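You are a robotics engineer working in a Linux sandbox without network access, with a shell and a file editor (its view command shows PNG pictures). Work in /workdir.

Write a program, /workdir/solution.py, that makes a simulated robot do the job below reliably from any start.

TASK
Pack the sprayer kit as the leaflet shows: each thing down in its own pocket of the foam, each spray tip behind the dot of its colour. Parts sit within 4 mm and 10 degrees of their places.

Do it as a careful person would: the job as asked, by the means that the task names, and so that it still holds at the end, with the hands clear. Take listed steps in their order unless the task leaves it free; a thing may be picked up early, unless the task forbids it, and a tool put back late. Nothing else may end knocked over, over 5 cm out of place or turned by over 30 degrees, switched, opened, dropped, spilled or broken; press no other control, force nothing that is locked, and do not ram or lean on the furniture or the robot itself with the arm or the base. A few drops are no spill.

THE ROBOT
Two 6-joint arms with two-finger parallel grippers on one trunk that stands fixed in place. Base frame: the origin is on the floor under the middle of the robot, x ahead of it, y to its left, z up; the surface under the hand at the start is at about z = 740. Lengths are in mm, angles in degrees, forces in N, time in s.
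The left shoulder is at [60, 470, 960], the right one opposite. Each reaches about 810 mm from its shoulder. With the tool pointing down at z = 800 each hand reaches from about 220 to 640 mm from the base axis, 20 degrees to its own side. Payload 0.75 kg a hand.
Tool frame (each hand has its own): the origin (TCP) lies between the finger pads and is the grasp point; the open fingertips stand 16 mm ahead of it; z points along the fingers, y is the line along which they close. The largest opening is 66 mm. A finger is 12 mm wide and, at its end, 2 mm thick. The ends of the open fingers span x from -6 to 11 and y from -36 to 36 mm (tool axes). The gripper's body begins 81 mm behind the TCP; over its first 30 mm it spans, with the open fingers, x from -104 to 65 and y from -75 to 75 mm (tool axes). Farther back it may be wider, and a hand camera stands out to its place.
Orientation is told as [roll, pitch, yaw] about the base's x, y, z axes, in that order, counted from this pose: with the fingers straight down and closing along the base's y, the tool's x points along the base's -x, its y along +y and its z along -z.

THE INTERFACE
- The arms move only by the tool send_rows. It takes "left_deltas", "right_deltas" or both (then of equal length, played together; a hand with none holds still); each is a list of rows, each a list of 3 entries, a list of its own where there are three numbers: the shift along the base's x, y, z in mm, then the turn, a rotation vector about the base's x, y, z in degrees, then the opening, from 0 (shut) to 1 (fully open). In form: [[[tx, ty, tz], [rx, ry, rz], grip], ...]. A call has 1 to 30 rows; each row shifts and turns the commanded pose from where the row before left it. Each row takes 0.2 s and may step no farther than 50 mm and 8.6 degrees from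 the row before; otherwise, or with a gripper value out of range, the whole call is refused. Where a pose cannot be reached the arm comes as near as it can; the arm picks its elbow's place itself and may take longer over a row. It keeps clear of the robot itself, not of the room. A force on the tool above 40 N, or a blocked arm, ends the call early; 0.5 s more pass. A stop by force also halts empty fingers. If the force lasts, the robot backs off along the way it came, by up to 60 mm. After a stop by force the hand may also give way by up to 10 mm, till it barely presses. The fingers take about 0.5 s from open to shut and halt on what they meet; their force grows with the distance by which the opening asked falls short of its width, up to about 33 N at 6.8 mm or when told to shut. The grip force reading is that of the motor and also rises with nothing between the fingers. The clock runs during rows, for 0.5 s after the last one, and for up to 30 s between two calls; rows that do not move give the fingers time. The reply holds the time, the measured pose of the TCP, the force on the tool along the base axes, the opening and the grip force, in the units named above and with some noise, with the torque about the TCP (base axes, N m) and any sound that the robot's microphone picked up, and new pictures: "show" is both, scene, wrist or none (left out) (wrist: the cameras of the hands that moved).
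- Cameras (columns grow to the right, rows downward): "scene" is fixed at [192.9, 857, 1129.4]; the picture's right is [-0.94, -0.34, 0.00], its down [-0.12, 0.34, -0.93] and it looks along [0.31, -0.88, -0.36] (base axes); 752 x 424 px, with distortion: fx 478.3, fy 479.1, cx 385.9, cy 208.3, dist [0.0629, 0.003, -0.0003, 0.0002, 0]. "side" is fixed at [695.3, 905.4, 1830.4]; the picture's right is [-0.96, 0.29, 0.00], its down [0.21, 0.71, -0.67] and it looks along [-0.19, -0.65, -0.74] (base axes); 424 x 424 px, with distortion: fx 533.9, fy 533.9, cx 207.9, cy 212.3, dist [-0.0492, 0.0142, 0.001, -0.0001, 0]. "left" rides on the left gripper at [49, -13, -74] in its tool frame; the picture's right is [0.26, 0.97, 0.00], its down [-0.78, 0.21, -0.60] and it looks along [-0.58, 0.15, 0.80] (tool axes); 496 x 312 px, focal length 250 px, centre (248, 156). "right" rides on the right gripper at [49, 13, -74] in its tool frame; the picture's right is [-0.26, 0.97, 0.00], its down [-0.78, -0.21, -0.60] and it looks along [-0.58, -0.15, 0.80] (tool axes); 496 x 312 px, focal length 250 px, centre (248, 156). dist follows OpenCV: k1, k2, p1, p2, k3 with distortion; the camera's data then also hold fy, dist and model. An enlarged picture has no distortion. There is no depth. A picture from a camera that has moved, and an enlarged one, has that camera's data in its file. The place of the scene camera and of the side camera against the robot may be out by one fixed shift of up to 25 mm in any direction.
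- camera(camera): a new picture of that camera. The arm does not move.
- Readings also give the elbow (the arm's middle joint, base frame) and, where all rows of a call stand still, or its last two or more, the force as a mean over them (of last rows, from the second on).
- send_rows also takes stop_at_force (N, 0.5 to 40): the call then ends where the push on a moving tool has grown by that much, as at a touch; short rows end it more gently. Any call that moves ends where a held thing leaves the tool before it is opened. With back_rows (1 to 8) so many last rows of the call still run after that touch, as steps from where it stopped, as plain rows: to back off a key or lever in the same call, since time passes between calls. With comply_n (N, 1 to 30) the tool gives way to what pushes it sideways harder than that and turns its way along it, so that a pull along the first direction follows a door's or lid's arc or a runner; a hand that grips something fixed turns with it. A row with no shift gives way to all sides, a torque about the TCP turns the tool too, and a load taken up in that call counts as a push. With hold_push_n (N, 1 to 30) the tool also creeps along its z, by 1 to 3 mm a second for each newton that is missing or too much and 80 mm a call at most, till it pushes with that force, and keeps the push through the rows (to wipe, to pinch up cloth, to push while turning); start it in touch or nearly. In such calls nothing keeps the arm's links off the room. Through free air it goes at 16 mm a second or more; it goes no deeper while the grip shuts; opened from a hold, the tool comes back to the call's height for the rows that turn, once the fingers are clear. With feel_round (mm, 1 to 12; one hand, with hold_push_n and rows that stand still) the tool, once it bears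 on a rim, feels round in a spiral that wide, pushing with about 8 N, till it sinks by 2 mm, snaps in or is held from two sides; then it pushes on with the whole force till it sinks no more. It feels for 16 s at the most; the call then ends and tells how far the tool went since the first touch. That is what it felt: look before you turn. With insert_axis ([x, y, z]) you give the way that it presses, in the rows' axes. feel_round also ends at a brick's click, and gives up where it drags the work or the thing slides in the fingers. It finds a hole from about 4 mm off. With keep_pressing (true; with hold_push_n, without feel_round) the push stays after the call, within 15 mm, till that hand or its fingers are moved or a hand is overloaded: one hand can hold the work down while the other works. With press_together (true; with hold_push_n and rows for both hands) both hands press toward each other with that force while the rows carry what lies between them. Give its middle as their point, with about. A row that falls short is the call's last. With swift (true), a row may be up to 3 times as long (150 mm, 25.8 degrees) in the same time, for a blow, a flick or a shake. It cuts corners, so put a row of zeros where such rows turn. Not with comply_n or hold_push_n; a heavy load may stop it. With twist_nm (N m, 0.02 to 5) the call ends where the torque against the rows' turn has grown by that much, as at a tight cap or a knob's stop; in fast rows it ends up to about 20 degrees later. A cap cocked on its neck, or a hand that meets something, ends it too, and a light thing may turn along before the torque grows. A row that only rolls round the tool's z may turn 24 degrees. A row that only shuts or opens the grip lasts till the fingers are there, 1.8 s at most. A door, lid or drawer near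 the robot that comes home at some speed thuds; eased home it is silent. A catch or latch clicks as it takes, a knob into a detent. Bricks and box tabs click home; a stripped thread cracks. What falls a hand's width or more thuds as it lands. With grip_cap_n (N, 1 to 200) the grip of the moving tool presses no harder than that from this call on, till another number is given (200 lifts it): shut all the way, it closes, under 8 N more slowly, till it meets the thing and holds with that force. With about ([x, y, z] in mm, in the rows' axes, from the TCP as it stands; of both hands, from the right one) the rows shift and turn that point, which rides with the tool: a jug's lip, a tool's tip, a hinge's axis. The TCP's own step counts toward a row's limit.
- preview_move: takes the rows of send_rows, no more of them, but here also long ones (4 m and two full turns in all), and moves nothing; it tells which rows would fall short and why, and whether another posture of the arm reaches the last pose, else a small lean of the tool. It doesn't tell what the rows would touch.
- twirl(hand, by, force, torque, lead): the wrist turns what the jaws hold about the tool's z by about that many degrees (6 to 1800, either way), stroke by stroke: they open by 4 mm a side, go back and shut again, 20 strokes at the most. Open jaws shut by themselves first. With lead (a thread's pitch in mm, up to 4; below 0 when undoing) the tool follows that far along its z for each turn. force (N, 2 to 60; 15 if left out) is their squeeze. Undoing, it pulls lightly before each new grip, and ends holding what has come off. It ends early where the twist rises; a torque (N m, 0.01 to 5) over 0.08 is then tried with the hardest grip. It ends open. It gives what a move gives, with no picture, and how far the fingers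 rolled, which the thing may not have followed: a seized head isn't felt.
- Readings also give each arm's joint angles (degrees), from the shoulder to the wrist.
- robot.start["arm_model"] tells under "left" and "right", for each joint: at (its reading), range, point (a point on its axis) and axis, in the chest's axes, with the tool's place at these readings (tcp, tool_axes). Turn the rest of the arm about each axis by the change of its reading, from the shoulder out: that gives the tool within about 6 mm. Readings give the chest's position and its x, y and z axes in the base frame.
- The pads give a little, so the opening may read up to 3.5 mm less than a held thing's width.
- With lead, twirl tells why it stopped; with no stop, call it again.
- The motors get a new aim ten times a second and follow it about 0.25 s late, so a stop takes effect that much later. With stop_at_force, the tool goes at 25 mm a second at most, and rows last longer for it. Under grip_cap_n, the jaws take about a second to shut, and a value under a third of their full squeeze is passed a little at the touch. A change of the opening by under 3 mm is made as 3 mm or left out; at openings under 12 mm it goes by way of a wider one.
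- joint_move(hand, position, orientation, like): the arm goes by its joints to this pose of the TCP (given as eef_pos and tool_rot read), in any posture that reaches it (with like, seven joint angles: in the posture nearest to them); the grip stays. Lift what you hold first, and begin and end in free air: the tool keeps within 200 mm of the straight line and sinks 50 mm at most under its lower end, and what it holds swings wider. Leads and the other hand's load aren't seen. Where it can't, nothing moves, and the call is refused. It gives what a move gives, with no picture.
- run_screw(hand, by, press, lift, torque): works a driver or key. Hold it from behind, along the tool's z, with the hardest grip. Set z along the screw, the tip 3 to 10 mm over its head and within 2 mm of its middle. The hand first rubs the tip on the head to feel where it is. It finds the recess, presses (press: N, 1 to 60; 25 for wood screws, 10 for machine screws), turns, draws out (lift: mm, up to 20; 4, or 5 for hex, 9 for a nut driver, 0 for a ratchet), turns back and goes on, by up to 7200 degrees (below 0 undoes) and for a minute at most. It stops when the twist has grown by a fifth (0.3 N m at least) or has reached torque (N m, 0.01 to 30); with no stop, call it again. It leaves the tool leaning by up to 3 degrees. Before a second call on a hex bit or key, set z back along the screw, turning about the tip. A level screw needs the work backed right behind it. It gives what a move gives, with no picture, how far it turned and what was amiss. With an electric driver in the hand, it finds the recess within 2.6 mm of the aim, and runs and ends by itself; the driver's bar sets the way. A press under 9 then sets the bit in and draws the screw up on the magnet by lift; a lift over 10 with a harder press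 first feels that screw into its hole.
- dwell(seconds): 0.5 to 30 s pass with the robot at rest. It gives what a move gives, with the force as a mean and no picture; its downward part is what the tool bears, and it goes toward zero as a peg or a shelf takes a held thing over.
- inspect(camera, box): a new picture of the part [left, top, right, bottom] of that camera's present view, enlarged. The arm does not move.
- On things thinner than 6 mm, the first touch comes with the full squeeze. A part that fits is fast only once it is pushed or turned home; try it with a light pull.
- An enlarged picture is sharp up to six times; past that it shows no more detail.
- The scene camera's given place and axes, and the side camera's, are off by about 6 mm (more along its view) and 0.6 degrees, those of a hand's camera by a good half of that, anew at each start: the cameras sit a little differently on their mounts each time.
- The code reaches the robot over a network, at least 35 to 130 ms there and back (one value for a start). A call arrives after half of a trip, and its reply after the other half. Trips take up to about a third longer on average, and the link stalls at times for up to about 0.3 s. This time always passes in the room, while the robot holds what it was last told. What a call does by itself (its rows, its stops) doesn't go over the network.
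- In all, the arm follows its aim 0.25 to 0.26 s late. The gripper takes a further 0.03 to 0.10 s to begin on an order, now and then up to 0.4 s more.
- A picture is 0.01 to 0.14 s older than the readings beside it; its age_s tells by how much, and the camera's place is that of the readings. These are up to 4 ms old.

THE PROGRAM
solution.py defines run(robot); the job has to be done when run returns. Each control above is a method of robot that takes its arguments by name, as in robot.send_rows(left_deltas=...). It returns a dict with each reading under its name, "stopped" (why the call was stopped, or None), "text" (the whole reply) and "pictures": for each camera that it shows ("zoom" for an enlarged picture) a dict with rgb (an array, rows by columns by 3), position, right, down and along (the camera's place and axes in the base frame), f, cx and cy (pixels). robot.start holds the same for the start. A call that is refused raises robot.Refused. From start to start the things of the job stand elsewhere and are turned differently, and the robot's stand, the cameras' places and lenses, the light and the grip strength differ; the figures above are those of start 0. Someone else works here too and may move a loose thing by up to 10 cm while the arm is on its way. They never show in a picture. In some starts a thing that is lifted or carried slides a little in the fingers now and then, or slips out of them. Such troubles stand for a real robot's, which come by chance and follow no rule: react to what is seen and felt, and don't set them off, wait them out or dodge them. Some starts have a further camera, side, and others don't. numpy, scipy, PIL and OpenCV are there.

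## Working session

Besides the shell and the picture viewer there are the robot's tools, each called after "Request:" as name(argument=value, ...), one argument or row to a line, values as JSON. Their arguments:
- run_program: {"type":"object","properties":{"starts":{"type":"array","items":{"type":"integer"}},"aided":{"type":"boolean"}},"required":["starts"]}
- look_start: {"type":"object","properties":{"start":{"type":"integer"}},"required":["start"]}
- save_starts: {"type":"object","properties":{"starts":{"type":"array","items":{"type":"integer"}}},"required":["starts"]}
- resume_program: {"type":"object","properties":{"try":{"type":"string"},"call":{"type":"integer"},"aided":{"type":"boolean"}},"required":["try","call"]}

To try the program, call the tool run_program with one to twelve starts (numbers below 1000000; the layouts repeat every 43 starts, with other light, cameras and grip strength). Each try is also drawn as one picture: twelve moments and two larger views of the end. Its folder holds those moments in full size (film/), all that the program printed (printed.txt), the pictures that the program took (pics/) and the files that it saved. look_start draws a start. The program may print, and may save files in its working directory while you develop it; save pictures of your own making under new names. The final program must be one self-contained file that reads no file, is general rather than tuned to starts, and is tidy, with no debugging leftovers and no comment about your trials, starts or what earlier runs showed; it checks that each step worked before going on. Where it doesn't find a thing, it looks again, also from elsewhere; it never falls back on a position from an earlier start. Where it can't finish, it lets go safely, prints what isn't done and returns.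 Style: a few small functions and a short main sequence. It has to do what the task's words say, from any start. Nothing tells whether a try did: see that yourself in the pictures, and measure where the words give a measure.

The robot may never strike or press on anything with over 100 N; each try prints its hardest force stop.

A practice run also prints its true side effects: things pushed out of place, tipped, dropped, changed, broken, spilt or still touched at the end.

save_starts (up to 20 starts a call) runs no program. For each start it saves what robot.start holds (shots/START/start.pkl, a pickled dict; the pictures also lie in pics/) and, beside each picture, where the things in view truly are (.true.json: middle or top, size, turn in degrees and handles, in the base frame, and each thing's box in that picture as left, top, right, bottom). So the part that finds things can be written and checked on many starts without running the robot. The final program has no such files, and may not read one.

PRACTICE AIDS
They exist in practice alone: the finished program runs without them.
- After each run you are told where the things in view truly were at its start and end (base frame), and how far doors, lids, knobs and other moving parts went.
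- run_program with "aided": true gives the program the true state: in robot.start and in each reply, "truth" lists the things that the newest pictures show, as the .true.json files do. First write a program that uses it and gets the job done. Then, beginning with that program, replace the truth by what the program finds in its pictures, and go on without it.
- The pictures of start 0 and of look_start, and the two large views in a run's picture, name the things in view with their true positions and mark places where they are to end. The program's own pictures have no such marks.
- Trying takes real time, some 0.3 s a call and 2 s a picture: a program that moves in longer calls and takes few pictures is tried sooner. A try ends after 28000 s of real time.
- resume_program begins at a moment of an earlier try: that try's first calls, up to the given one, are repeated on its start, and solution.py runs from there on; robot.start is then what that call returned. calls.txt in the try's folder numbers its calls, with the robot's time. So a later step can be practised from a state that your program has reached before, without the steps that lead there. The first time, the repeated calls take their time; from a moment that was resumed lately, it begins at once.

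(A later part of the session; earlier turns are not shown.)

```bash
cd /workdir && cat dev/m4_vision.py dev/m5_motion.py
```

```text
# ---------------------------------------------------------------- fitting shapes to pictures

class View:
    """A picture from a hand's camera. Its pose follows the arm's latest calibration."""

    def __init__(self, arm, picture):
        self.arm, self.opening = arm, arm.width
        self.rgb = cv2.GaussianBlur(picture["rgb"].astype(np.float32), (0, 0), 0.7)
        self.size = np.array(self.rgb.shape[1::-1])
        self.focal, self.middle = picture["f"], np.array([picture["cx"], picture["cy"]]) - 0.5
        self.q = joints_for(arm.side, camera_pose(picture) @ inv(arm.mount))
        hue, saturation, value = cv2.split(cv2.cvtColor(self.rgb, cv2.COLOR_RGB2HSV))
        table = (abs(hue - 141) < 33) & (saturation > 0.2) & (saturation < 0.55) & (value > 40)
        if table.mean() > 0.03:
            arm.table_colour = np.median(self.rgb[table], 0)
        self.gain = TABLE_GREEN / arm.table_colour

    @property
    def tool(self):
        return self.arm.tool_at(self.q)

    @property
    def camera(self):
        return self.tool @ self.arm.lens

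    def project(self, seen):
        """Pixels of points given in the camera's frame."""
        return seen[..., :2] / np.maximum(seen[..., 2:], 1) * self.focal + self.middle

    def colours(self, pixels):
        pixels = pixels.astype(np.float32)
        return cv2.remap(self.rgb, pixels[..., 0], pixels[..., 1], cv2.INTER_LINEAR, borderMode=cv2.BORDER_REPLICATE)

    def overhead(self, image, size, height):
        """An image of this view laid on a level plane, in table cells of this size; 0 out of sight."""
        cell = np.array([[0, size, CORNER[0]], [size, 0, CORNER[1]], [0, 0, height], [0, 0, 1]])
        lens = np.array([[self.focal, 0, self.middle[0]], [0, self.focal, self.middle[1]], [0, 0, 1]])
        return cv2.warpPerspective(image.astype(np.float32), lens @ inv(self.camera)[:3] @ cell,
                                   np.ceil(SPAN[::-1] / size).astype(int), flags=cv2.INTER_LINEAR | cv2.WARP_INVERSE_MAP)

    def painted(self, colour):
        """Which pixels have this colour."""
        hue, tolerance, *ranges = SHADES[colour]
        hsv = cv2.cvtColor(self.rgb * self.gain, cv2.COLOR_RGB2HSV)
        within = (hsv[..., 1:] >= ranges[::2]) & (hsv[..., 1:] <= ranges[1::2])
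        return within.all(2) & (abs((hsv[..., 0] - hue + 180) % 360 - 180) <= tolerance)

    def covered(self, bodies, grow=5):
        """Which pixels these (pose, solid) pairs take up."""
        mask, to_camera = np.zeros(self.rgb.shape[:2], np.uint8), inv(self.camera)
        for place, solid in bodies:
            seen = carry(to_camera @ place, solid.cloud)
            if (seen[:, 2] > 4).any():
                outline = cv2.convexHull(self.project(seen[seen[:, 2] > 4]).clip(-3e4, 3e4).astype(np.int32))
                cv2.fillConvexPoly(mask, outline, 1)
        return cv2.dilate(mask, np.ones((grow, grow))) > 0

    def unblocked(self, bodies=()):
        return ~self.covered(fingers(self.tool, self.opening), 11) & ~self.covered(bodies, 3)


def visible_edges(model, at, view, others):
    """Points on the model's silhouette and marks that the view can show: (points, directions, contrasts)."""
    to_camera = inv(view.camera) @ at
    eye, found = inv(to_camera)[:3, 3], []
    for shape in [solid for solid in model.solids if solid.colour in CONTRAST] + model.marks:
        if isinstance(shape, Mark):
            if unit(eye - shape.points.mean(0)) @ shape.facing < 0.2:
                continue
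            outline = shape.points
        else:
            pixels = view.project(carry(to_camera, shape.points)).astype(np.float32)
            outline = shape.points[cv2.convexHull(pixels, clockwise=True, returnPoints=False)[:, 0]]
        points, ways = sample(outline, model.spacing)
        keep = np.ones(len(points), bool)
        for solid in model.solids:
            if isinstance(shape, Mark):
                keep &= solid.entry(eye, points, -0.5) > 1
            elif solid is not shape:
                keep &= solid.entry(eye, points, 0.3) > (1e9 if solid.colour == shape.colour else 1)
        found.append(np.c_[points, ways, np.tile(CONTRAST[shape.colour], (len(points), 1))][keep])
    found = np.vstack(found + [np.zeros((0, 9))])
    seen = carry(to_camera, found[:, :3])
    pixels = view.project(seen)
    found = found[(seen[:, 2] > 20) & (pixels > 3).all(1) & (pixels < view.size - 4).all(1)]
    for (place, solid), depth in [(f, 1e9) for f in fingers(view.tool, view.opening)] + [(o, 1) for o in others]:
        to_solid = inv(place) @ at
        found = found[solid.entry(carry(to_solid, [eye])[0], carry(to_solid, found[:, :3]), 0.8) > depth]
    return found[:, :3], found[:, 3:6], found[:, 6:]


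def match_edges(model, at, view, others, reach):
    """Look across each visible edge, as far as reach, for its step in colour.

    Gives the edge points and, for each, the plane through the camera in which the step lies."""
    points, ways, contrasts = visible_edges(model, at, view, others)
    if not len(points):
        return points, np.zeros((0, 4)), np.zeros(0)
    camera = view.camera
    seen = carry(inv(camera) @ at, points)
    pixels = view.project(seen)
    along = unit(view.project(carry(inv(camera) @ at, points + 0.1 * ways)) - pixels)
    out = along[:, ::-1] * [-1, 1]
    pixel = seen[:, 2] / view.focal
    span = np.maximum(reach / pixel, 2)[:, None]
    steps = np.arange(-int(span.max()) - 3, int(span.max()) + 4)
    line = pixels[:, None] + steps[:, None] * out[:, None]
    profile = sum(view.colours(line + side * along[:, None]) for side in (-1.5, 0, 1.5)) / 3
    level = (profile * contrasts[:, None]).sum(2)
    drop = (level[:, :-4] + level[:, 1:-3] - level[:, 3:-1] - level[:, 4:]) / 2
    slope = norm(profile[:, 1:-3] - profile[:, 3:-1], axis=2)
    strength = np.sqrt(np.maximum(drop, 0) * slope)
    steps, rows = steps[2:-2], np.arange(len(points))
    best = np.clip((np.minimum(strength, 40 + strength / 4) * np.maximum(1.5 - 0.5 * (steps / span) ** 2, 0)
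                    * (abs(steps) <= span)).argmax(1), 1, len(steps) - 2)
    a, b, c = (strength[rows, best + k] for k in (-1, 0, 1))
    hit = pixels + out * (steps[best] + np.clip(0.5 * (a - c) / np.minimum(a - 2 * b + c, -1e-6), -1, 1))[:, None]
    ray = np.c_[(hit - view.middle) / view.focal, np.ones(len(hit))]
    normal = unit(np.cross(ray, np.c_[along, np.zeros(len(hit))])) @ camera[:3, :3].T
    planes = np.c_[normal, -normal @ camera[:3, 3]]
    planes[b < 4] = np.nan
    return points, planes, pixel


class Fit:
    """The pose at which a model's edges agree best with some views.

    slack tells how far the guess may be out (three shifts, three turns, along axes and about the pivot).
    quality is the share of the visible edge points that lie on an edge in the pictures, count their number."""

    def __init__(self, model, guess, views, slack, reaches, others=(), axes=None, pivot=None):
        frame = np.eye(4) if axes is None else axes.copy()
        frame[:3, 3] = carry(guess, [model.middle])[0] if pivot is None else pivot
        change, prior = np.zeros(6), np.diag(1 / np.square(slack))
        self.pose = guess
        for reach in reaches:
            points, planes, pixel = map(np.concatenate, zip(*(
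                match_edges(model, self.pose, view, others, reach) for view in views)))
            seen, ok = len(points), np.isfinite(planes[:, 0])
            points, planes, blur = points[ok], planes[ok], np.hypot(0.12, 0.4 * pixel[ok])
            for tolerance in reach / np.array([2, 3, 4, 5]):
                placed = carry(self.pose, points)
                miss = (placed * planes[:, :3]).sum(1) + planes[:, 3]
                normal = planes[:, :3] @ frame[:3, :3]
                slopes = np.c_[normal, np.radians(np.cross(carry(inv(frame), placed) - change[:3], normal))]
                weight = 1 / (1 + (miss / np.maximum(tolerance, 2 * blur)) ** 2) ** 2 / blur ** 2
                weighted = slopes.T * weight * min(1, 40 / max(len(miss), 1))
                self.certainty = weighted @ slopes
                change -= np.linalg.solve(self.certainty + prior, weighted @ miss + prior @ change)
                self.pose = frame @ pose(change[:3], change[3:]) @ inv(frame) @ guess
        self.count = int((abs(miss) < 3 * blur).sum())
        self.quality, self.change = self.count / max(seen, 20), change


# ---------------------------------------------------------------- moving among things

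CORNER, SPAN = np.array([0.0, -850.0]), np.array([900.0, 1700.0])
WALL = 1500.0
STAND = Solid(None, block(-300, 172, -610, 610, 770, 835))


def table_cells(size):
    return grid(*(np.arange(low, low + span, size) for low, span in zip(CORNER, SPAN)))


class Terrain:
    """The height of everything over the table, in three layers that keep more and more distance."""

    CELL = 2.0

    def __init__(self, clutter, bodies):
        cells = table_cells(self.CELL)
        top = cv2.resize(clutter.astype(np.float32), cells.shape[1::-1], interpolation=cv2.INTER_NEAREST)
        for place, solid in bodies + [(SAME, STAND)]:
            corners = self.index(carry(place, solid.points))
            patch = tuple(slice(low, high + 1) for low, high in zip(corners.min(0), corners.max(0)))
            under = np.c_[cells[patch].reshape(-1, 2), np.zeros(top[patch].size)]
            sky = carry(inv(place), [under.mean(0) + 1e6 * UP])[0]
            heights = 1e6 * (1 - solid.entry(sky, carry(inv(place), under)))
            top[patch] = np.maximum(top[patch], heights.reshape(top[patch].shape))
        self.layers = np.dstack([top] + [cv2.dilate(top, cv2.getStructuringElement(cv2.MORPH_ELLIPSE, (n, n))) + lift
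                                         for n, lift in ((5, 0), (15, 10))])

    def index(self, points):
        return np.clip((points[..., :2] - CORNER) / self.CELL + 0.5, 0, SPAN / self.CELL - 1).astype(int)

    def depth(self, points):
        """How deep the deepest of each set of points lies in each layer."""
        at = self.index(points)
        return np.maximum(self.layers[at[..., 0], at[..., 1]] - points[..., 2:], 0).max(-2)

    def cost(self, tools, opening):
        """Large where the hand would hit something, small where it would come near."""
        tips = self.depth(carry(tools, finger_skin(opening)))
        return tips @ [20, 0.5, 0] + self.depth(carry(tools, HAND_SKIN)) @ [20, 2, 0.3]


def pose_costs(arm, tools, terrain, opening):
    """The cost of holding each of these tool poses."""
    costs = arm.strain(tools)
    costs[costs < 1000] += terrain.cost(tools[costs < 1000], opening)
    return costs


def travel(arm, tool, terrain):
    """Go to a pose in free air, in an arch over what lies between."""
    target, shares = arm.joints(tool), np.linspace(0.02, 0.98, 30)
    if arm.strain(tool) >= 1000:
        raise Trouble(f"the {arm.side} arm cannot reach that far")

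    def risk(arch):
        tools = np.array([arm.tool_at(q) for q in joint_path(arm.q, target, arch, shares)])
        points = np.vstack([finger_skin(arm.width), HAND_SKIN] + ([carry(arm.load.held, arm.load.skin)] if arm.load else []))
        return (terrain.depth(carry(tools, points) - 5 * UP) @ [10, 3, 1]).sum() + arch

    arm.step(target, min((0, 3, 6, 10, 16, 24, 34), key=risk))


VIEWS = np.array([spin(yaw) @ pose(turn=(0, 180 - tilt, 0)) @ spin(roll)
                  for tilt, yaw in [(0, 0)] + list(itertools.product((14, 28, 42), range(0, 360, 30)))
                  for roll in range(0, 360, 30)])


def viewpoints(arm, target, distance, terrain):
    """Tool poses from which the camera has the target between the fingertips, with their costs."""
    tools = pose(target) @ VIEWS @ pose((0, 0, -distance), (-9, 0, 0)) @ inv(arm.lens)
    return tools, pose_costs(arm, tools, terrain, OPEN) + 30 * (1 + VIEWS[:, 2, 2])
```

```bash
cd /workdir && cat dev/m6_bench.py dev/m7_find.py dev/m8_plan.py
```

```text
# ---------------------------------------------------------------- looking over the table

class Bench:
    """The arms and all that is known about the things on the table.

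    clutter is the height of whatever has no model: walls, the leaflet, cartons. It starts out cautious."""

    def __init__(self, robot):
        self.robot, self.arms = robot, [Arm(robot, side) for side in SHOULDER]
        self.box, self.board, self.parts = kit_box(), board(), []
        near = (abs(table_cells(10)) <= [740, 560]).all(2)
        self.clutter, self.bare = np.where(near, TABLE + 280, WALL), np.zeros_like(near)
        self.dice = np.random.default_rng(0)

    def bodies(self, *but):
        """The (pose, solid) pairs of everything that lies somewhere known."""
        return [(thing.pose, solid) for thing in [self.box, self.board] + self.parts
                if thing.pose is not None and thing not in but for solid in thing.solids]

    def terrain(self, *but):
        return Terrain(self.clutter, self.bodies(*but))


def snap(arm):
    return View(arm, arm.robot.camera(camera=arm.side)["pictures"][arm.side])


def park_pose(arm):
    return pose((280, 0.9 * SHOULDER[arm.side][1], 1090)) @ FINGERS_DOWN


def take_turn(bench, arm):
    """Get the other arm out of this one's way."""
    for other in bench.arms:
        if other is not arm and norm((other.tool - park_pose(other))[:3, 3]) > 80:
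            travel(other, park_pose(other), bench.terrain())


def look_at(bench, arm, target, distance):
    """A picture of this place, from as nearly above as is convenient."""
    take_turn(bench, arm)
    terrain = bench.terrain()
    tools, costs = viewpoints(arm, target, distance, terrain)
    costs += 0.03 * np.nan_to_num(abs(arm.joints(tools) - arm.q).max(1))
    travel(arm, tools[costs.argmin()], terrain)
    return snap(arm)


def survey(bench, distance):
    """Overlapping pictures of all that the arms can reach."""
    route = [(x, y) for x, ys in ((250, (590, 420, 250, 80)), (620, (80, 250, 420, 590)), (440, (590, 420, 250, 60)))
             for y in ys]
    return [look_at(bench, arm, (x, y * np.sign(SHOULDER[arm.side][1]), TABLE), distance)
            for arm in bench.arms for x, y in route]


def map_clutter(bench, views):
    """Lower the clutter to the lowest line of sight that ends on the table or on a known thing."""
    heights, free = TABLE + np.arange(5, 300, 10), False
    for view in views:
        clear = (view.painted("table") | view.covered(bench.bodies(), 9)) & view.unblocked()
        clear = cv2.morphologyEx(clear.astype(np.uint8), cv2.MORPH_OPEN, np.ones((5, 5)))
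        free = free | np.dstack([view.overhead(clear, 10, z) > 0.9 for z in heights])
    top = np.where(free.any(2), heights[free.argmax(2)], WALL)
    low = top < TABLE + 80
    before_table = ~np.maximum.accumulate(low, 0) & low.any(0)
    top = cv2.dilate(np.where(low | before_table, TABLE, top), np.ones((3, 3)))
    bench.clutter = np.minimum(bench.clutter, top)


def map_table(bench, views):
    """Mark the cells that lie safely on the table's top."""
    green = sum(view.overhead(view.painted("table"), 10, TABLE) for view in views) > 1.8
    _, labels, sizes, _ = cv2.connectedComponentsWithStats(cv2.erode(green.astype(np.uint8), np.ones((3, 3))))
    large = np.isin(labels, np.nonzero(sizes[:, cv2.CC_STAT_AREA] > 40)[0]) & (labels > 0)
    outline = cv2.convexHull(cv2.findNonZero(large.astype(np.uint8)))
    bench.bare = cv2.fillConvexPoly(np.zeros(green.shape, np.uint8), outline, 1) > 0


def footprint(points, size, n, grow=0.0):
    """The outline of these points from above, filled in on a grid of 2 n + 1 cells."""
    mask = np.zeros((2 * n + 1, 2 * n + 1), np.float32)
    grown = (points[:, None, 1::-1] + ring(grow, 0, n=8)[:, :2]).reshape(-1, 2)
    cv2.fillConvexPoly(mask, cv2.convexHull(((grown / size + n) * 16).astype(np.int32)), 1, shift=4)
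    return mask


def scan(thing, views, known, level=TABLE):
    """The poses on this level at which the thing's colours stand out most, as (score, pose) pairs."""
    size = max(2.5, thing.radius / 20)
    cells, n = table_cells(size), int((thing.radius + 12) / size) + 4
    solids, clear = [solid for solid in thing.solids if solid.colour in SHADES], [view.unblocked(known) for view in views]

    @functools.cache
    def evidence(colour, height):
        sums = sum(view.overhead(np.dstack([view.painted(colour) & ok, ok]), size, level + height)
                   for view, ok in zip(views, clear))
        return sums[..., 0] / (sums[..., 1] + 0.3)

    def score(lie):
        shapes = [carry(lie, solid.points) for solid in solids]
        inner, outer = (np.max([footprint(p, size, n, grow) for p in shapes], 0) for grow in (5, 5 + 3 * size))
        around, insides = (outer - inner) / (outer - inner).sum(), {}
        for solid, points in zip(solids, shapes):
            key = solid.colour, round(float(points[:, 2].mean()) / 8) * 8
            insides[key] = np.maximum(insides.get(key, 0), footprint(points, size, n))
        return np.mean([cv2.filter2D(evidence(*key), -1, inside / inside.sum() - around)
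                        for key, inside in insides.items()], 0)

    for rest in thing.rests:
        lies = [spin(yaw) @ rest for yaw in np.arange(0, 360, 90 * size / thing.radius)]
        scores = np.array([score(lie) for lie in lies])
        best = scores.max(0)
        for _ in range(3):
            at = np.unravel_index(best.argmax(), best.shape)
            yield best[at], pose((*cells[at], level)) @ lies[scores[:, at[0], at[1]].argmax()]
            best[norm(cells - cells[at], axis=2) < 0.7 * thing.radius] = -1


# ---------------------------------------------------------------- the box, and calibration on it

def calibrate(bench, sightings):
    """Find the arms' errors and the box's pose that explain all (view, fit) pairs."""
    spread = np.r_[([4] * 6 + [4, 4, 8] + [0.5] * 3 + [2.5] * 3 + [0.5] * 2) * 2, 100, 100, 20]
    floor = np.diag(np.square([0.25] * 3 + [0.08] * 3))
    weights = [inv(np.linalg.cholesky(inv(fit.certainty) + floor)) for _, fit in sightings]
    start = bench.box.pose

    def misfit(x):
        for arm, errors in zip(bench.arms, x[:-3].reshape(2, -1)):
            arm.set_errors(errors)
        bench.box.pose = start @ pose((x[-3], x[-2], 0), (0, 0, x[-1]))
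        errors = np.array([inv(bench.box.pose) @ view.camera @ fit.seen for view, fit in sightings])
        errors = np.c_[errors[:, :3, 3], turn_of(errors)]
        return np.array([w @ error for w, error in zip(weights, errors)])

    x, trust = np.zeros(len(spread)), np.ones((len(sightings), 1))
    for _ in range(4):
        x = least_squares(lambda x: np.r_[(misfit(x) * trust).ravel(), x / spread], x, x_scale=spread, max_nfev=4).x
        trust = 1 / np.hypot(1, norm(misfit(x), axis=1, keepdims=True) / 5)
    return misfit(x)


def fit_box(bench, guess, view, reaches, slack=(30, 30, 30, 5, 5, 6)):
    fit = Fit(bench.box, guess, [view], slack, reaches, bench.bodies(bench.box), axes=guess, pivot=guess[:3, 3])
    fit.seen = inv(view.camera) @ fit.pose
    return fit


def sight_box(bench, view, guess):
    """A good fit of the box around a guess that may be some centimetres out, or None."""
    for dx, dy in sorted(itertools.product((0, -15, 15, -30, 30), repeat=2), key=norm):
        fit = fit_box(bench, guess @ pose((dx, dy, 0)), view, (12, 8, 5, 3, 2))
        if fit.quality > 0.8 and fit.count > 150:
            return fit
    return None


def find_box(bench, views):
    """Set the box's pose from a survey; gives the sightings of it."""
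    for _, rough in scan(bench.box, views, [(SAME, STAND)]):
        nearest = sorted(views, key=lambda view: -len(visible_edges(bench.box, rough, view, ())[0]))
        for view, guess in itertools.product(nearest[:4], (rough, rough @ spin(180))):
            if sight_box(bench, view, guess):
                bench.box.pose = guess
                return add_sightings(bench, [view] + [other for other in nearest[:8] if other is not view], [])
    return []


def add_sightings(bench, views, sightings):
    for view in views:
        fit = sight_box(bench, view, bench.box.pose)
        if fit:
            sightings.append((view, fit))
            calibrate(bench, sightings)
    return sightings


def study_box(bench, arm):
    """Pictures of the box from postures that differ as much as they can."""
    take_turn(bench, arm)
    terrain = bench.terrain()
    options = [viewpoints(arm, carry(bench.box.pose, [(x, 0, FOAM)])[0], distance, terrain)
               for x in (-70, 0, 70) for distance in (190, 270)]
    tools, costs = map(np.concatenate, zip(*options))
    costs += terrain.cost(raised(tools, -35), OPEN)
    joints = arm.joints(tools[costs < costs.min() + 14])
    apart = np.full(len(joints), 1e3)
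    for _ in range(8):
        q = joints[apart.argmax()]
        apart = np.minimum(apart, norm((joints - q) * [2, 1.5, 1, 1, 1, 0.5], axis=1))
        travel(arm, arm.tool_at(q), terrain)
        yield snap(arm)



# ---------------------------------------------------------------- finding the parts

def level_at(bench, point):
    """The height of what a part lies on here."""
    for thing, top in ((bench.board, 8), (bench.box, FOAM)):
        if thing.pose is not None and (abs(carry(inv(thing.pose), [point])[0]) < thing.points.max(0))[:2].all():
            return TABLE + top
    return TABLE


def overlap(thing, at, views, others):
    """How well the thing's outline and the patch of its colours cover each other, from 0 to 1."""
    both = either = 0
    for view in views:
        inside, clear = view.covered([(at, solid) for solid in thing.solids], 1), view.unblocked(others)
        near = cv2.distanceTransform((~inside).astype(np.uint8), cv2.DIST_L2, 3) < 0.4 * np.sqrt(inside.sum())
        painted = np.any([view.painted(colour) for colour in SHADES.keys() & {s.colour for s in thing.solids}], 0) & near
        both, either = both + (inside & painted & clear).sum(), either + ((inside | painted) & clear).sum()
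    return both / max(either, 30)


def find(bench, thing, views):
    """Give the thing the best pose that these views offer; tells whether that is good enough."""
    known, others, found = bench.bodies(thing, bench.board) + [(SAME, STAND)], bench.bodies(thing), []
    for _, rough in scan(thing, views, known):
        rough = raised(rough, level_at(bench, rough[:3, 3]) - TABLE)
        nearest = sorted(views, key=lambda view: -len(visible_edges(thing, rough, view, others)[0])
                         / norm((view.camera - rough)[:3, 3]))[:4]
        fit = Fit(thing, rough, nearest, (10, 10, 0.1, 0.1, 0.1, 10), (10, 6, 4, 3), others)
        found.append((fit.quality ** 2 * overlap(thing, fit.pose, nearest, known), fit.pose))
    merit, best = max(found, key=lambda pair: pair[0])
    thing.pose = best if merit > 0.22 else None
    return thing.pose is not None


def read_dots(bench, views):
    """The tips' colours in the order of the dots, from left to right."""
    def share(colour, x):
        dot = [(bench.box.pose, Solid(None, np.vstack([ring(3, z, x, DOTS_Y) for z in (FOAM, FOAM + 0.1)])))]
        return sum((view.painted(colour) & view.covered(dot, 1) & view.unblocked()).sum() for view in views)

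    shares = {(colour, x): share(colour, x) for colour in TIP_COLOURS for x in TIPS_X}
    return max(itertools.permutations(TIP_COLOURS), key=lambda order: sum(shares[pair] for pair in zip(order, TIPS_X)))


def search(bench, part):
    """Look for a part around the place where it was last seen, then all over the table."""
    arm = min(bench.arms, key=lambda arm: norm(SHOULDER[arm.side] - part.last_place))
    around = [part.last_place * [1, 1, 0] + point for point in ring(70, TABLE, n=4)]
    note("search", part.name)
    if not (find(bench, part, [look_at(bench, arm, place, 330) for place in around])
            or find(bench, part, survey(bench, 380))):
        raise Trouble(f"the {part.name} is nowhere to be seen")


# ---------------------------------------------------------------- planning a carry

LIFT = 85.0
GRASP_ROOM, RELEASE_ROOM = 12.0, 6.0
HOPELESS = 300.0


class Holds:
    """What it costs to hold a part at a pose, by arm, grip and twin."""

    def __init__(self, bench, part, at):
        self.part, self.at = part, at
        self.tools = at @ part.twins @ np.array([grip.tool for grip in part.grips])[:, None]
        self.costs = np.array([arm.strain(self.tools) + arm.strain(raised(self.tools, LIFT)) / 2
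                               + [[grip.cost / 2] for grip in part.grips] for arm in bench.arms])

    def among(self, terrain, room, height=0.0):
        """Add the cost of coming near other things with the fingers this much wider than the part."""
        i, j = np.nonzero(self.costs.min(0) < HOPELESS)
        widths = np.array([grip.width for grip in self.part.grips])
        self.costs[:, i, j] += terrain.cost(raised(self.tools[i, j], height), widths[i] + room)
        return self

    def to(self, other):
        """The cost of a carry from here to there, by arm and grip."""
        return self.costs.min(2) + other.costs.min(2)


class Carry:
    """The best arm and grip between two Holds; start and goal are their poses, turned to suit the grip."""

    def __init__(self, bench, first, last):
        costs = first.to(last)
        a, g = np.unravel_index(costs.argmin(), costs.shape)
        self.arm, self.grip, self.cost = bench.arms[a], first.part.grips[g], costs[a, g]
        self.start, self.goal = (end.at @ end.part.twins[end.costs[a, g].argmin()] for end in (first, last))


def firm_ground(bench, terrain):
    """Which of the terrain's cells can bear a part: bare table, foam, and the flat tops of things in the box."""
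    top = terrain.layers[..., 0]
    firm = cv2.resize(bench.bare.astype(np.uint8), top.shape[::-1], interpolation=cv2.INTER_NEAREST) & (top <= TABLE)
    for outline, value in [(rectangle(-172, 172, -127, 127, 0), 1)] + [(pocket, 0) for pocket in bench.box.pockets]:
        cv2.fillPoly(firm, [terrain.index(carry(bench.box.pose, outline))[:, ::-1].astype(np.int32)], value)
    for part in bench.parts:
        if part.name == "bottle" and seated(bench, part):
            top_face = carry(part.pose, rectangle(-17, 17, -44, 26, 0))
            cv2.fillPoly(firm, [terrain.index(top_face)[:, ::-1].astype(np.int32)], 1)
    return firm > 0


def resting_places(bench, part, terrain):
    """Random poses in which the part would rest safely, clear of all else; most of them within reach of both arms."""
    firm = firm_ground(bench, terrain)
    cells = table_cells(terrain.CELL)[firm]
    farthest = np.max([norm(cells - shoulder[:2], axis=1) for shoulder in SHOULDER.values()], 0)
    chance = np.where(farthest < 730, 1, 0.03)
    for x, y in bench.dice.choice(cells, 6000, p=chance / chance.sum()):
        at = pose((x, y, 0)) @ spin(bench.dice.uniform(0, 360)) @ part.rests[bench.dice.integers(len(part.rests))]
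        under = carry(at, part.skin)
        cell = tuple(terrain.index(under).T)
        level = terrain.layers[cell][:, 0].max()
        borne = under[firm[cell] & (terrain.layers[cell][:, 0] > level - 1), :2].astype(np.float32)
        if len(borne) > 5 and terrain.layers[cell][:, 1].max() < level + 1:
            margin = cv2.pointPolygonTest(cv2.convexHull(borne), carry(at, [part.middle])[0, :2], True)
            if margin > 0.3 * np.ptp(part.points, axis=0).min():
                yield raised(at, level)


def seated(bench, part):
    """Whether the part is known to lie in its pocket, with room to spare on what the job allows."""
    if part.pose is None:
        return False
    errors = inv(bench.box.pose @ part.seat) @ part.pose @ part.twins
    shifts = norm(carry(errors, [part.middle])[:, 0] - part.middle, axis=1)
    tilts = norm(turn_of(errors) * [1, 1, len(part.twins) < 3], axis=1)
    return bool(((shifts < 3) & (tilts < 7)).any())


def plan(bench, part):
    """The next carry of this part: to its seat or, if that is awkward, to a place from which it is easier."""
    terrain = bench.terrain(part)
    here = Holds(bench, part, part.pose).among(bench.terrain(), GRASP_ROOM)
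    seat = Holds(bench, part, bench.box.pose @ part.seat).among(terrain, RELEASE_ROOM, 5)
    best = Carry(bench, here, seat)
    total = best.cost if best.cost < HOPELESS else np.inf

    def by_way_of(stop):
        return here.to(stop).min() + min(stop.to(seat).min(), HOPELESS) + 40

    if total > 45:
        stops = [Holds(bench, part, at) for at in
                 itertools.islice(resting_places(bench, part, terrain), 1000 // int(len(part.twins) ** 0.6))]
        for stop in sorted(stops, key=by_way_of)[:150]:
            if by_way_of(stop) < total and by_way_of(stop.among(terrain, GRASP_ROOM)) < total:
                best, total = Carry(bench, here, stop), by_way_of(stop)
    return best, total
```

```bash
cd /workdir && cat dev/m9_work.py dev/x2.py dev/x3.py dev/log.py dev/rp.py dev/truth.py; cat tmp/p2.py
```

```text
# ---------------------------------------------------------------- picking and putting

def reach(arm, tool, tolerance=1.5):
    """Go to a nearby pose, and again if the arm comes to rest off it."""
    for _ in range(3):
        arm.step(arm.joints(tool))
        if norm((arm.tool - tool)[:3, 3]) < tolerance and norm(turn_of(inv(arm.tool) @ tool)) < tolerance / 3:
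            return


def lookout(arm, tool, height, terrain):
    """A pose at this height over a grasp, from which the camera has the grasp in the middle of its picture."""
    heading = unit(np.cross(tool[:3, 1], UP))
    tools = np.array([pose(height * (UP + share * heading)) @ tool for share in np.arange(-1.2, 1.3, 0.2)])
    seen = carry(inv(tools @ arm.lens), [tool[:3, 3]])[:, 0]
    return tools[(pose_costs(arm, tools, terrain, OPEN) + 100 * (unit(seen)[:, 1] + 0.1) ** 2).argmin()]


def look_closely(bench, part, views):
    """Correct the part's pose from pictures taken near it."""
    fit = Fit(part, part.pose, views, (8, 8, 3, 1, 1, 8), (8, 5, 3, 2, 1), bench.bodies(part))
    say("  close q %.2f n %d" % (fit.quality, fit.count), fit.change)
    note("close", part.name, part.pose, fit.pose)
    if fit.quality < 0.5:
        part.pose, part.last_place = None, part.place
        raise Trouble(f"the {part.name} is not where it was")
    part.pose = fit.pose


def pick(bench, part, way):
    arm, grip, terrain = way.arm, way.grip, bench.terrain()
    take_turn(bench, arm)
    part.pose, arm.opening = way.start, OPEN
    travel(arm, lookout(arm, part.pose @ grip.tool, LIFT, terrain), terrain)
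    look_closely(bench, part, [snap(arm)])
    reach(arm, lookout(arm, part.pose @ grip.tool, 45, terrain), 4)
    look_closely(bench, part, [snap(arm)])
    arm.opening = min(grip.width + GRASP_ROOM, OPEN)
    reach(arm, raised(part.pose @ grip.tool, 35), 3)
    reach(arm, part.pose @ grip.tool)
    arm.set_opening(0, grip_cap_n=part.squeeze)
    view = snap(arm)
    fit = Fit(part, part.pose, [view], (2, 2, 0.1, 0.2, 0.2, 3), (3, 2, 1, 1), bench.bodies(part))
    say("  grip %.1f/%.1f q %.2f n %d" % (arm.width, grip.width, fit.quality, fit.count), fit.change,
        (inv(part.pose @ grip.tool) @ arm.tool)[:3, 3])
    note("grip", part.name, part.pose, fit.pose)
    part.pose, part.last_place = None, part.place
    if not -4 < arm.width - grip.width < 2:
        raise Trouble(f"the fingers did not close properly on the {part.name}")
    arm.load, part.held, part.way = part, inv(view.tool) @ fit.pose, way
    arm.step(arm.joints(raised(arm.tool, LIFT)))
    look_at_load(bench, arm)


def look_at_load(bench, arm):
    """Notice whether the part has shifted in the fingers; gives the picture."""
    view, part = snap(arm), arm.load
    same, moved = (Fit(part, view.tool @ part.held, [view], slack, reaches, axes=view.tool, pivot=view.tool[:3, 3])
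                   for slack, reaches in (((0.05,) * 6, (1, 1)), ((4, 0.5, 4, 1, 8, 1), (6, 4, 2, 1, 1))))
    say("  held q %.2f n %d | q %.2f n %d" % (same.quality, same.count, moved.quality, moved.count), moved.change)
    note("held", part.name, same.pose, moved.pose)
    if moved.quality > max(same.quality + 0.15, 0.5):
        part.held = inv(view.tool) @ moved.pose
    return view


def box_as_seen(bench, views, others):
    """The box's pose as the arm that took these pictures has it in this posture."""
    fit = Fit(bench.box, bench.box.pose, views, (3, 3, 2, 0.2, 0.2, 0.7), (6, 4, 2, 1), bench.bodies(bench.box) + others,
              axes=bench.box.pose, pivot=views[-1].tool[:3, 3])
    say("  box  q %.2f n %d" % (fit.quality, fit.count), fit.change)
    note("box", fit.pose)
    if fit.quality < 0.5:
        return bench.box.pose
    change = inv(bench.box.pose) @ fit.pose
    move_box(bench, bench.box.pose @ pose(change[:3, 3] * [1, 1, 0], turn_of(change) * UP))
    return fit.pose


def move_box(bench, to):
    """Note that the box, and what lies in it, has moved."""
    change = to @ inv(bench.box.pose)
    for part in bench.parts:
        if part.pose is not None and level_at(bench, part.place) == TABLE + FOAM:
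            part.pose = change @ part.pose
    bench.box.pose = to


def lower(arm, tool, floor, patience):
    """Creep down to this height over the tool pose, till the arm lags that far; tells how far short it ends."""
    lag, trace = 0.0, ""
    while lag < patience:
        error = np.append(tool[:2, 3], floor) - arm.tool[:3, 3]
        trace += "(%.1f %.1f %.1f|%.0f)" % (*error, lag)
        if error[2] > -1:
            break
        arm.nudge([*(0.5 * error[:2]), -2])
        lag = max(lag + arm.tool[2, 3] - floor + error[2] + 2, 0)
    say("    ", trace, turn_of(tool @ inv(arm.tool)))
    return arm.tool[2, 3] - floor


def put(bench, arm):
    part = arm.load
    way, terrain = part.way, bench.terrain()
    goal, level = inv(bench.box.pose) @ way.goal, level_at(bench, way.goal[:3, 3])
    depth = max(level - carry(way.goal, part.points)[:, 2].min(), 0)

    def aim():
        view = look_at_load(bench, arm)
        box = box_as_seen(bench, [view], [(view.tool @ part.held, solid) for solid in part.solids])
        tool = box @ goal @ inv(part.held)
        gap = carry(tool, finger_skin(arm.width))[:, 2].min() - level - carry(box @ inv(bench.box.pose), tool[:3, 3:].T)[0, 2] + tool[2, 3]
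        return tool, tool[2, 3] + max(0.5 - gap, 0)

    travel(arm, raised(way.goal @ inv(part.held), LIFT), terrain)
    tool, floor = aim()
    for attempt in range(8):
        reach(arm, raised(tool, depth + 16))
        tool, floor = aim()
        offset = pose(np.append(bench.dice.normal(0, 0.2 * attempt, 2), 0))
        arm.step(arm.joints(offset @ raised(tool, depth + 7)))
        if lower(arm, offset @ tool, tool[2, 3] + depth - 3, 7) < 1.5:
            break
    say("  tries", attempt + 1, "short %.1f" % lower(arm, tool, floor, 10))
    note("down", part.name); snap(arm)
    arm.set_opening(way.grip.width + RELEASE_ROOM)
    arm.load, part.pose = None, bench.box.pose @ goal
    arm.step(arm.joints(raised(arm.tool, 30)))
    arm.opening = OPEN
    arm.step(arm.joints(lookout(arm, tool, 45, terrain)))
    views = [snap(arm)]
    arm.step(arm.joints(raised(tool, LIFT)))
    box = box_as_seen(bench, views, [])
    fits = [Fit(part, box @ goal, views, slack, reaches, bench.bodies(part))
            for slack, reaches in (((0.3, 0.3, 0.1, 0.1, 0.1, 0.3), (2, 1, 1)), ((3, 3, 6, 6, 6, 3), (8, 5, 3, 2, 1)))]
    say("  after", *("q %.2f n %d" % (fit.quality, fit.count) for fit in fits), fits[1].change)
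    note("after", part.name, fits[0].pose, fits[1].pose, box)


def back_off(bench):
    """After a mishap: notice a lost load, free empty fingers, and lift the hands."""
    for arm in bench.arms:
        if arm.load and arm.width < arm.load.way.grip.width - 5:
            arm.load.last_place, arm.load = arm.tool[:3, 3], None
        if not arm.load:
            arm.set_opening(max(arm.opening, arm.width + RELEASE_ROOM))
        if arm.tool[2, 3] < TABLE + LIFT + 30:
            arm.step(arm.joints(raised(arm.tool, TABLE + LIFT + 40 - arm.tool[2, 3])))


def pack(bench, part):
    """Get a part into its pocket, by way of other places and through mishaps if need be."""
    for _ in range(12):
        try:
            holding = [arm for arm in bench.arms if arm.load]
            if holding:
                put(bench, holding[0])
            elif part.pose is None:
                search(bench, part)
            elif seated(bench, part):
                return
            else:
                way, total = plan(bench, part)
                say(part.name, way.arm.side, "cost %.0f total %.0f pitch %.0f" % (way.cost, total, np.degrees(np.arccos(-way.grip.tool[2, 2]))))
                if way.cost >= HOPELESS:
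                    return
                pick(bench, part, way)
        except Trouble as trouble:
            say("TROUBLE", trouble)
            back_off(bench)


def say(*a):
    with open("say.txt", "a") as f:
        print(*a, file=f)
    if a[0] == "TROUBLE":
        print(*a)


def run(robot):
    bench = Bench(robot)
    for arm in bench.arms:
        arm.jump(arm.joints(park_pose(arm)))
    note("survey")
    views = survey(bench, 420)
    sightings = find_box(bench, views)
    map_clutter(bench, views)
    note("study")
    for arm in bench.arms[::-1]:
        add_sightings(bench, study_box(bench, arm), sightings)
    r = calibrate(bench, sightings)
    print(len(sightings), "rms", r.std().round(2), "box", bench.box.pose[:2, 3], turn_of(bench.box.pose)[2])
    note("cal", [(a.offsets, a.lens, a.foot) for a in bench.arms], bench.box.pose)
    tips = [tip(*pair) for pair in zip(read_dots(bench, [view for view, _ in sightings]), TIPS_X)]
    bench.parts = [sprayer(), bottle(-12), bottle(50), hank(), battery(), brush(), adaptor(), cup(), funnel(), *tips[::-1],
                   spare_filter(105), spare_filter(145)]
    for thing in [bench.board] + sorted(bench.parts, key=lambda part: -part.radius):
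        if not find(bench, thing, views):
            print("not found", thing.name)
    map_clutter(bench, views)
    map_table(bench, views)
    note("found", [t.pose for t in [bench.board] + bench.parts], bench.clutter, bench.bare)
    for part in bench.parts:
        pack(bench, part)
    for arm in bench.arms:
        travel(arm, park_pose(arm), bench.terrain())


def put(bench, arm):
    part = arm.load
    way, terrain = part.way, bench.terrain()
    goal, level = inv(bench.box.pose) @ way.goal, level_at(bench, way.goal[:3, 3])
    depth = max(level - carry(way.goal, part.points)[:, 2].min(), 0)
    travel(arm, raised(way.goal @ inv(part.held), LIFT), terrain)
    reach(arm, raised(way.goal @ inv(part.held), depth + 16))
    view = snap(arm)
    tool = box_as_seen(bench, [view], [(view.tool @ part.held, solid) for solid in part.solids]) @ goal @ inv(part.held)
    note("zoom", part.name, view.tool @ part.held)
    if part.name in ("filter", "grey tip", "battery", "funnel", "adaptor"):
        bench.robot.inspect(camera=arm.side, box=[160, 70, 340, 250])
    a = bench.dice.uniform(0, 7)
    offset = pose((2.5 * np.cos(a), 2.5 * np.sin(a), 0))
    arm.step(arm.joints(offset @ raised(tool, depth + 7)))
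    if lower(arm, offset @ tool, tool[2, 3] + depth - 3, 5) > 1.5:
        before = arm.tool
        r = arm.robot.send_rows(**{arm.side + "_deltas": [[[0, 0, 0], [0, 0, 0], 0.0]] * 3}, hold_push_n=3, feel_round=5, insert_axis=[0, 0, -1])
        arm.read(r)
        say("FEEL", part.name, depth, (tool - before)[:3, 3], (tool - arm.tool)[:3, 3], r["stopped"], r["time_s"], r["text"][r["text"].index("chest axes"):][60:400].replace("\n", " | "))
        aim = arm.aim
    say("  short %.1f" % lower(arm, tool, tool[2, 3] + 2, 6))
    arm.set_opening(way.grip.width + RELEASE_ROOM + 4)
    arm.load, part.pose = None, bench.box.pose @ goal
    arm.step(arm.joints(raised(arm.tool, 30)))
    arm.step(arm.joints(raised(tool, LIFT)))
    say("  sag", arm.sag)
    arm.jump(arm.q + arm.sag * 0)
    say("  sag", arm.sag)


def look_at_load(bench, arm):
    pass


# ---- development only
import pickle as _pk, time as _tm, traceback as _tb
_L = []
def note(tag, *x): _L.append(("note", tag, x))
def _pack(r):
    r = dict(r)
    if r.get("pictures"): r["pictures"] = {k: {**p, "rgb": cv2.imencode(".png", p["rgb"])[1]} for k, p in r["pictures"].items()}
    return r
class _Log:
    def __init__(s, robot): s.r = robot; s.start = robot.start; s.Refused = robot.Refused; _L.append(("start", {}, _pack(robot.start)))
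    def __getattr__(s, n):
        def f(**k):
            r = getattr(s.r, n)(**k); _L.append((n, k, _pack(r))); return r
        return f
_run = run
def run(robot):
    np.set_printoptions(precision=1, suppress=True, linewidth=170); t = _tm.process_time()
    try: _run(_Log(robot))
    except Exception: print(_tb.format_exc())
    finally:
        if type(robot).__name__ != "Replay": _pk.dump(_L, open("log.pkl", "wb"))
        print("cpu %.0f s, %d calls" % (_tm.process_time() - t, sum(l[0] != "note" for l in _L)))
"load logs; replay"
import sys,glob,pickle,cv2,numpy as np,os,time
sys.path.insert(0,'/workdir'); sys.path.insert(0,'/workdir/dev')
from mont import mont
np.set_printoptions(precision=2,suppress=True,linewidth=170)
for f in sorted(glob.glob('/workdir/dev/m[0-9]_*.py')): exec(compile(open(f).read(),f,'exec'))
def note(*a): pass
def unpack(r):
    if isinstance(r,dict) and r.get('pictures'): r={**r,'pictures':{k:{**p,'rgb':cv2.imdecode(p['rgb'],1)} for k,p in r['pictures'].items()}}
    return r
def loadlog(run): return pickle.load(open(glob.glob(f'/workdir/runs/{run}*/log.pkl')[0],'rb'))
class Replay:
    replay=True
    class Refused(Exception): pass
    def __init__(s,L): s.start=unpack(L[0][2]); s.C=[l for l in L[1:] if l[0]!='note']; s.i=0
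    def __getattr__(s,n):
        def f(**k):
            m,kk,r=s.C[s.i]; s.i+=1
            assert m==n,(s.i,m,n)
            return unpack(r)
        return f
def allviews(L):
    "bench with the final calibration, and every picture as (index in log, last note, View)"
    b=Bench(Replay(L)); arms={a.side:a for a in b.arms}; V=[]; tag=None
    for i,(n,k,r) in enumerate(L[1:],1):
        if n=='note':
            tag=(k,r)
            if k=='cal':
                for a,o in zip(b.arms,r[0]): a.offsets,a.lens,a.foot=o
                b.box.pose=r[1]
        elif n in('camera','inspect'):
            p=unpack(r)['pictures']; v=View(arms[k['camera']],p.get('zoom') or p[k['camera']]); v.tag=tag; v.i=i; V.append(v)
        elif 'left_width' in r or 'right_width' in r:
            for a in b.arms:
                if a.side+'_width' in r: a.read(r)
    return b,V
def bgr(v): return v.rgb[...,::-1].clip(0,255).astype(np.uint8).copy()
def draw(model,at,v,others=(),im=None,col=(255,0,255)):
    im=bgr(v) if im is None else im; pts,_,_=visible_edges(model,at,v,others)
    for q in v.project(carry(inv(v.camera)@at,pts)): cv2.circle(im,tuple((q*16).astype(int)),12,col,-1,cv2.LINE_AA,4)
    return im
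def allparts(): return {p.name:p for p in [sprayer(),bottle(-12),hank(),battery(),brush(),adaptor(),cup(),funnel(),tip('grey',154),tip('green',124),tip('red',94),spare_filter(105)]}
def tagged(L,V,tag):
    "(view, note payload) for notes that follow their picture"
    out=[]
    for i,l in enumerate(L):
        if l[0]=='note' and l[1]==tag: out.append(([v for v in V if v.i<i][-1],l[2]))
    return out
def crop(im,v,at,part,half=70,size=300):
    c=v.project(carry(inv(v.camera)@at,[part.middle]))[0]; k=size/2/half
    return cv2.warpAffine(im,np.array([[k,0,size/2-k*c[0]],[0,k,size/2-k*c[1]]]),(size,size),flags=cv2.INTER_CUBIC),lambda q:(q-c)*k+size/2
def show(v,part,at,half=70,size=300,box=None,text='',others=()):
    im,f=crop(cv2.convertScaleAbs(bgr(v),alpha=1.3),v,at,part,half,size)
    for m,a,col,o in [(part,at,(255,0,255),others)]+([(kit_box(),box,(0,255,255),[(at,s) for s in part.solids])] if box is not None else []):
        pts=visible_edges(m,a,v,o)[0]
        for q in f(v.project(carry(inv(v.camera)@a,pts))): cv2.circle(im,tuple((q*16).astype(int)),14,col,-1,cv2.LINE_AA,4)
    cv2.putText(im,text,(3,12),0,0.4,(0,255,0)); return im
def sheet(ims,n,fn='/workdir/tmp/m.png'):
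    ims=list(ims); ims+=[0*ims[0]]*(-len(ims)%n); cv2.imwrite(fn,np.vstack([np.hstack(ims[i:i+n]) for i in range(0,len(ims),n)]))
import json,glob,numpy as np
def things(s):
    th={}
    for f in sorted(glob.glob(f'/workdir/shots/{s}/pics/*.true.json')):
        for t in json.load(open(f))['things']: th[(t['name'],tuple(t['centre']))]=t
    return list(th.values())
exec(open('/workdir/dev/rp.py').read())
from truth import things
def setup(s):
    T=things(s); st=pickle.load(open(f'/workdir/shots/{s}/start.pkl','rb'))
    class R: start=st
    b=Bench(R); b.dice=np.random.default_rng(0)
    b.parts=[sprayer(),bottle(-12),bottle(50),hank(),battery(),brush(),adaptor(),cup(),funnel(),tip('grey',154),tip('green',124),tip('red',94),spare_filter(105),spare_filter(145)]
    for p in [b.box,b.board]+b.parts:
        key=p.name.split()[-1]; t=[t for t in T if key in t['name']][0]; T.remove(t)
        r=spin(t['yaw'])@(p.rests[-1] if t['tilt']>1 else SAME)
        c=carry(r,[p.middle])[0]; p.pose=pose((t['centre'][0]-c[0],t['centre'][1]-c[1],TABLE+(8 if t['foot_top_z'][0]>745 else 0)))@r
    c=table_cells(10); xb=b.box.pose[0,3]
    x0=b.board.pose[0,3]-90
    b.clutter=np.where((c[...,1]>b.board.pose[1,3]-290)&(c[...,0]<x0+480),TABLE,WALL)
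    b.bare=(b.clutter==TABLE)&(c[...,0]>x0)&(c[...,1]<500)
    return b
if __name__=='__main__':
  for s in map(int,sys.argv[1:]):
    b=setup(s); t0=time.process_time(); out=[]
    for p in b.parts:
        o=p.name.split()[-1][:5]+':'
        for k in range(3):
            c,tot=plan(b,p)
            if c.cost>=HOPELESS: o+='FAIL'; p.pose=b.box.pose@p.seat; break
            pitch=np.degrees(np.arccos(-c.grip.tool[2,2]))
            o+='%s%.0f/%.0f '%(c.arm.side[0],c.cost,pitch); p.pose=c.goal
            if seated(b,p): break
            o+="@%.0f "%(p.pose[2,3]-TABLE)
        p.pose=b.box.pose@p.seat
        if o.count("/")!=1 or c.cost>20: out.append(o)
    print(s,' '.join(out),'cpu %.0f'%(time.process_time()-t0),flush=True)
```

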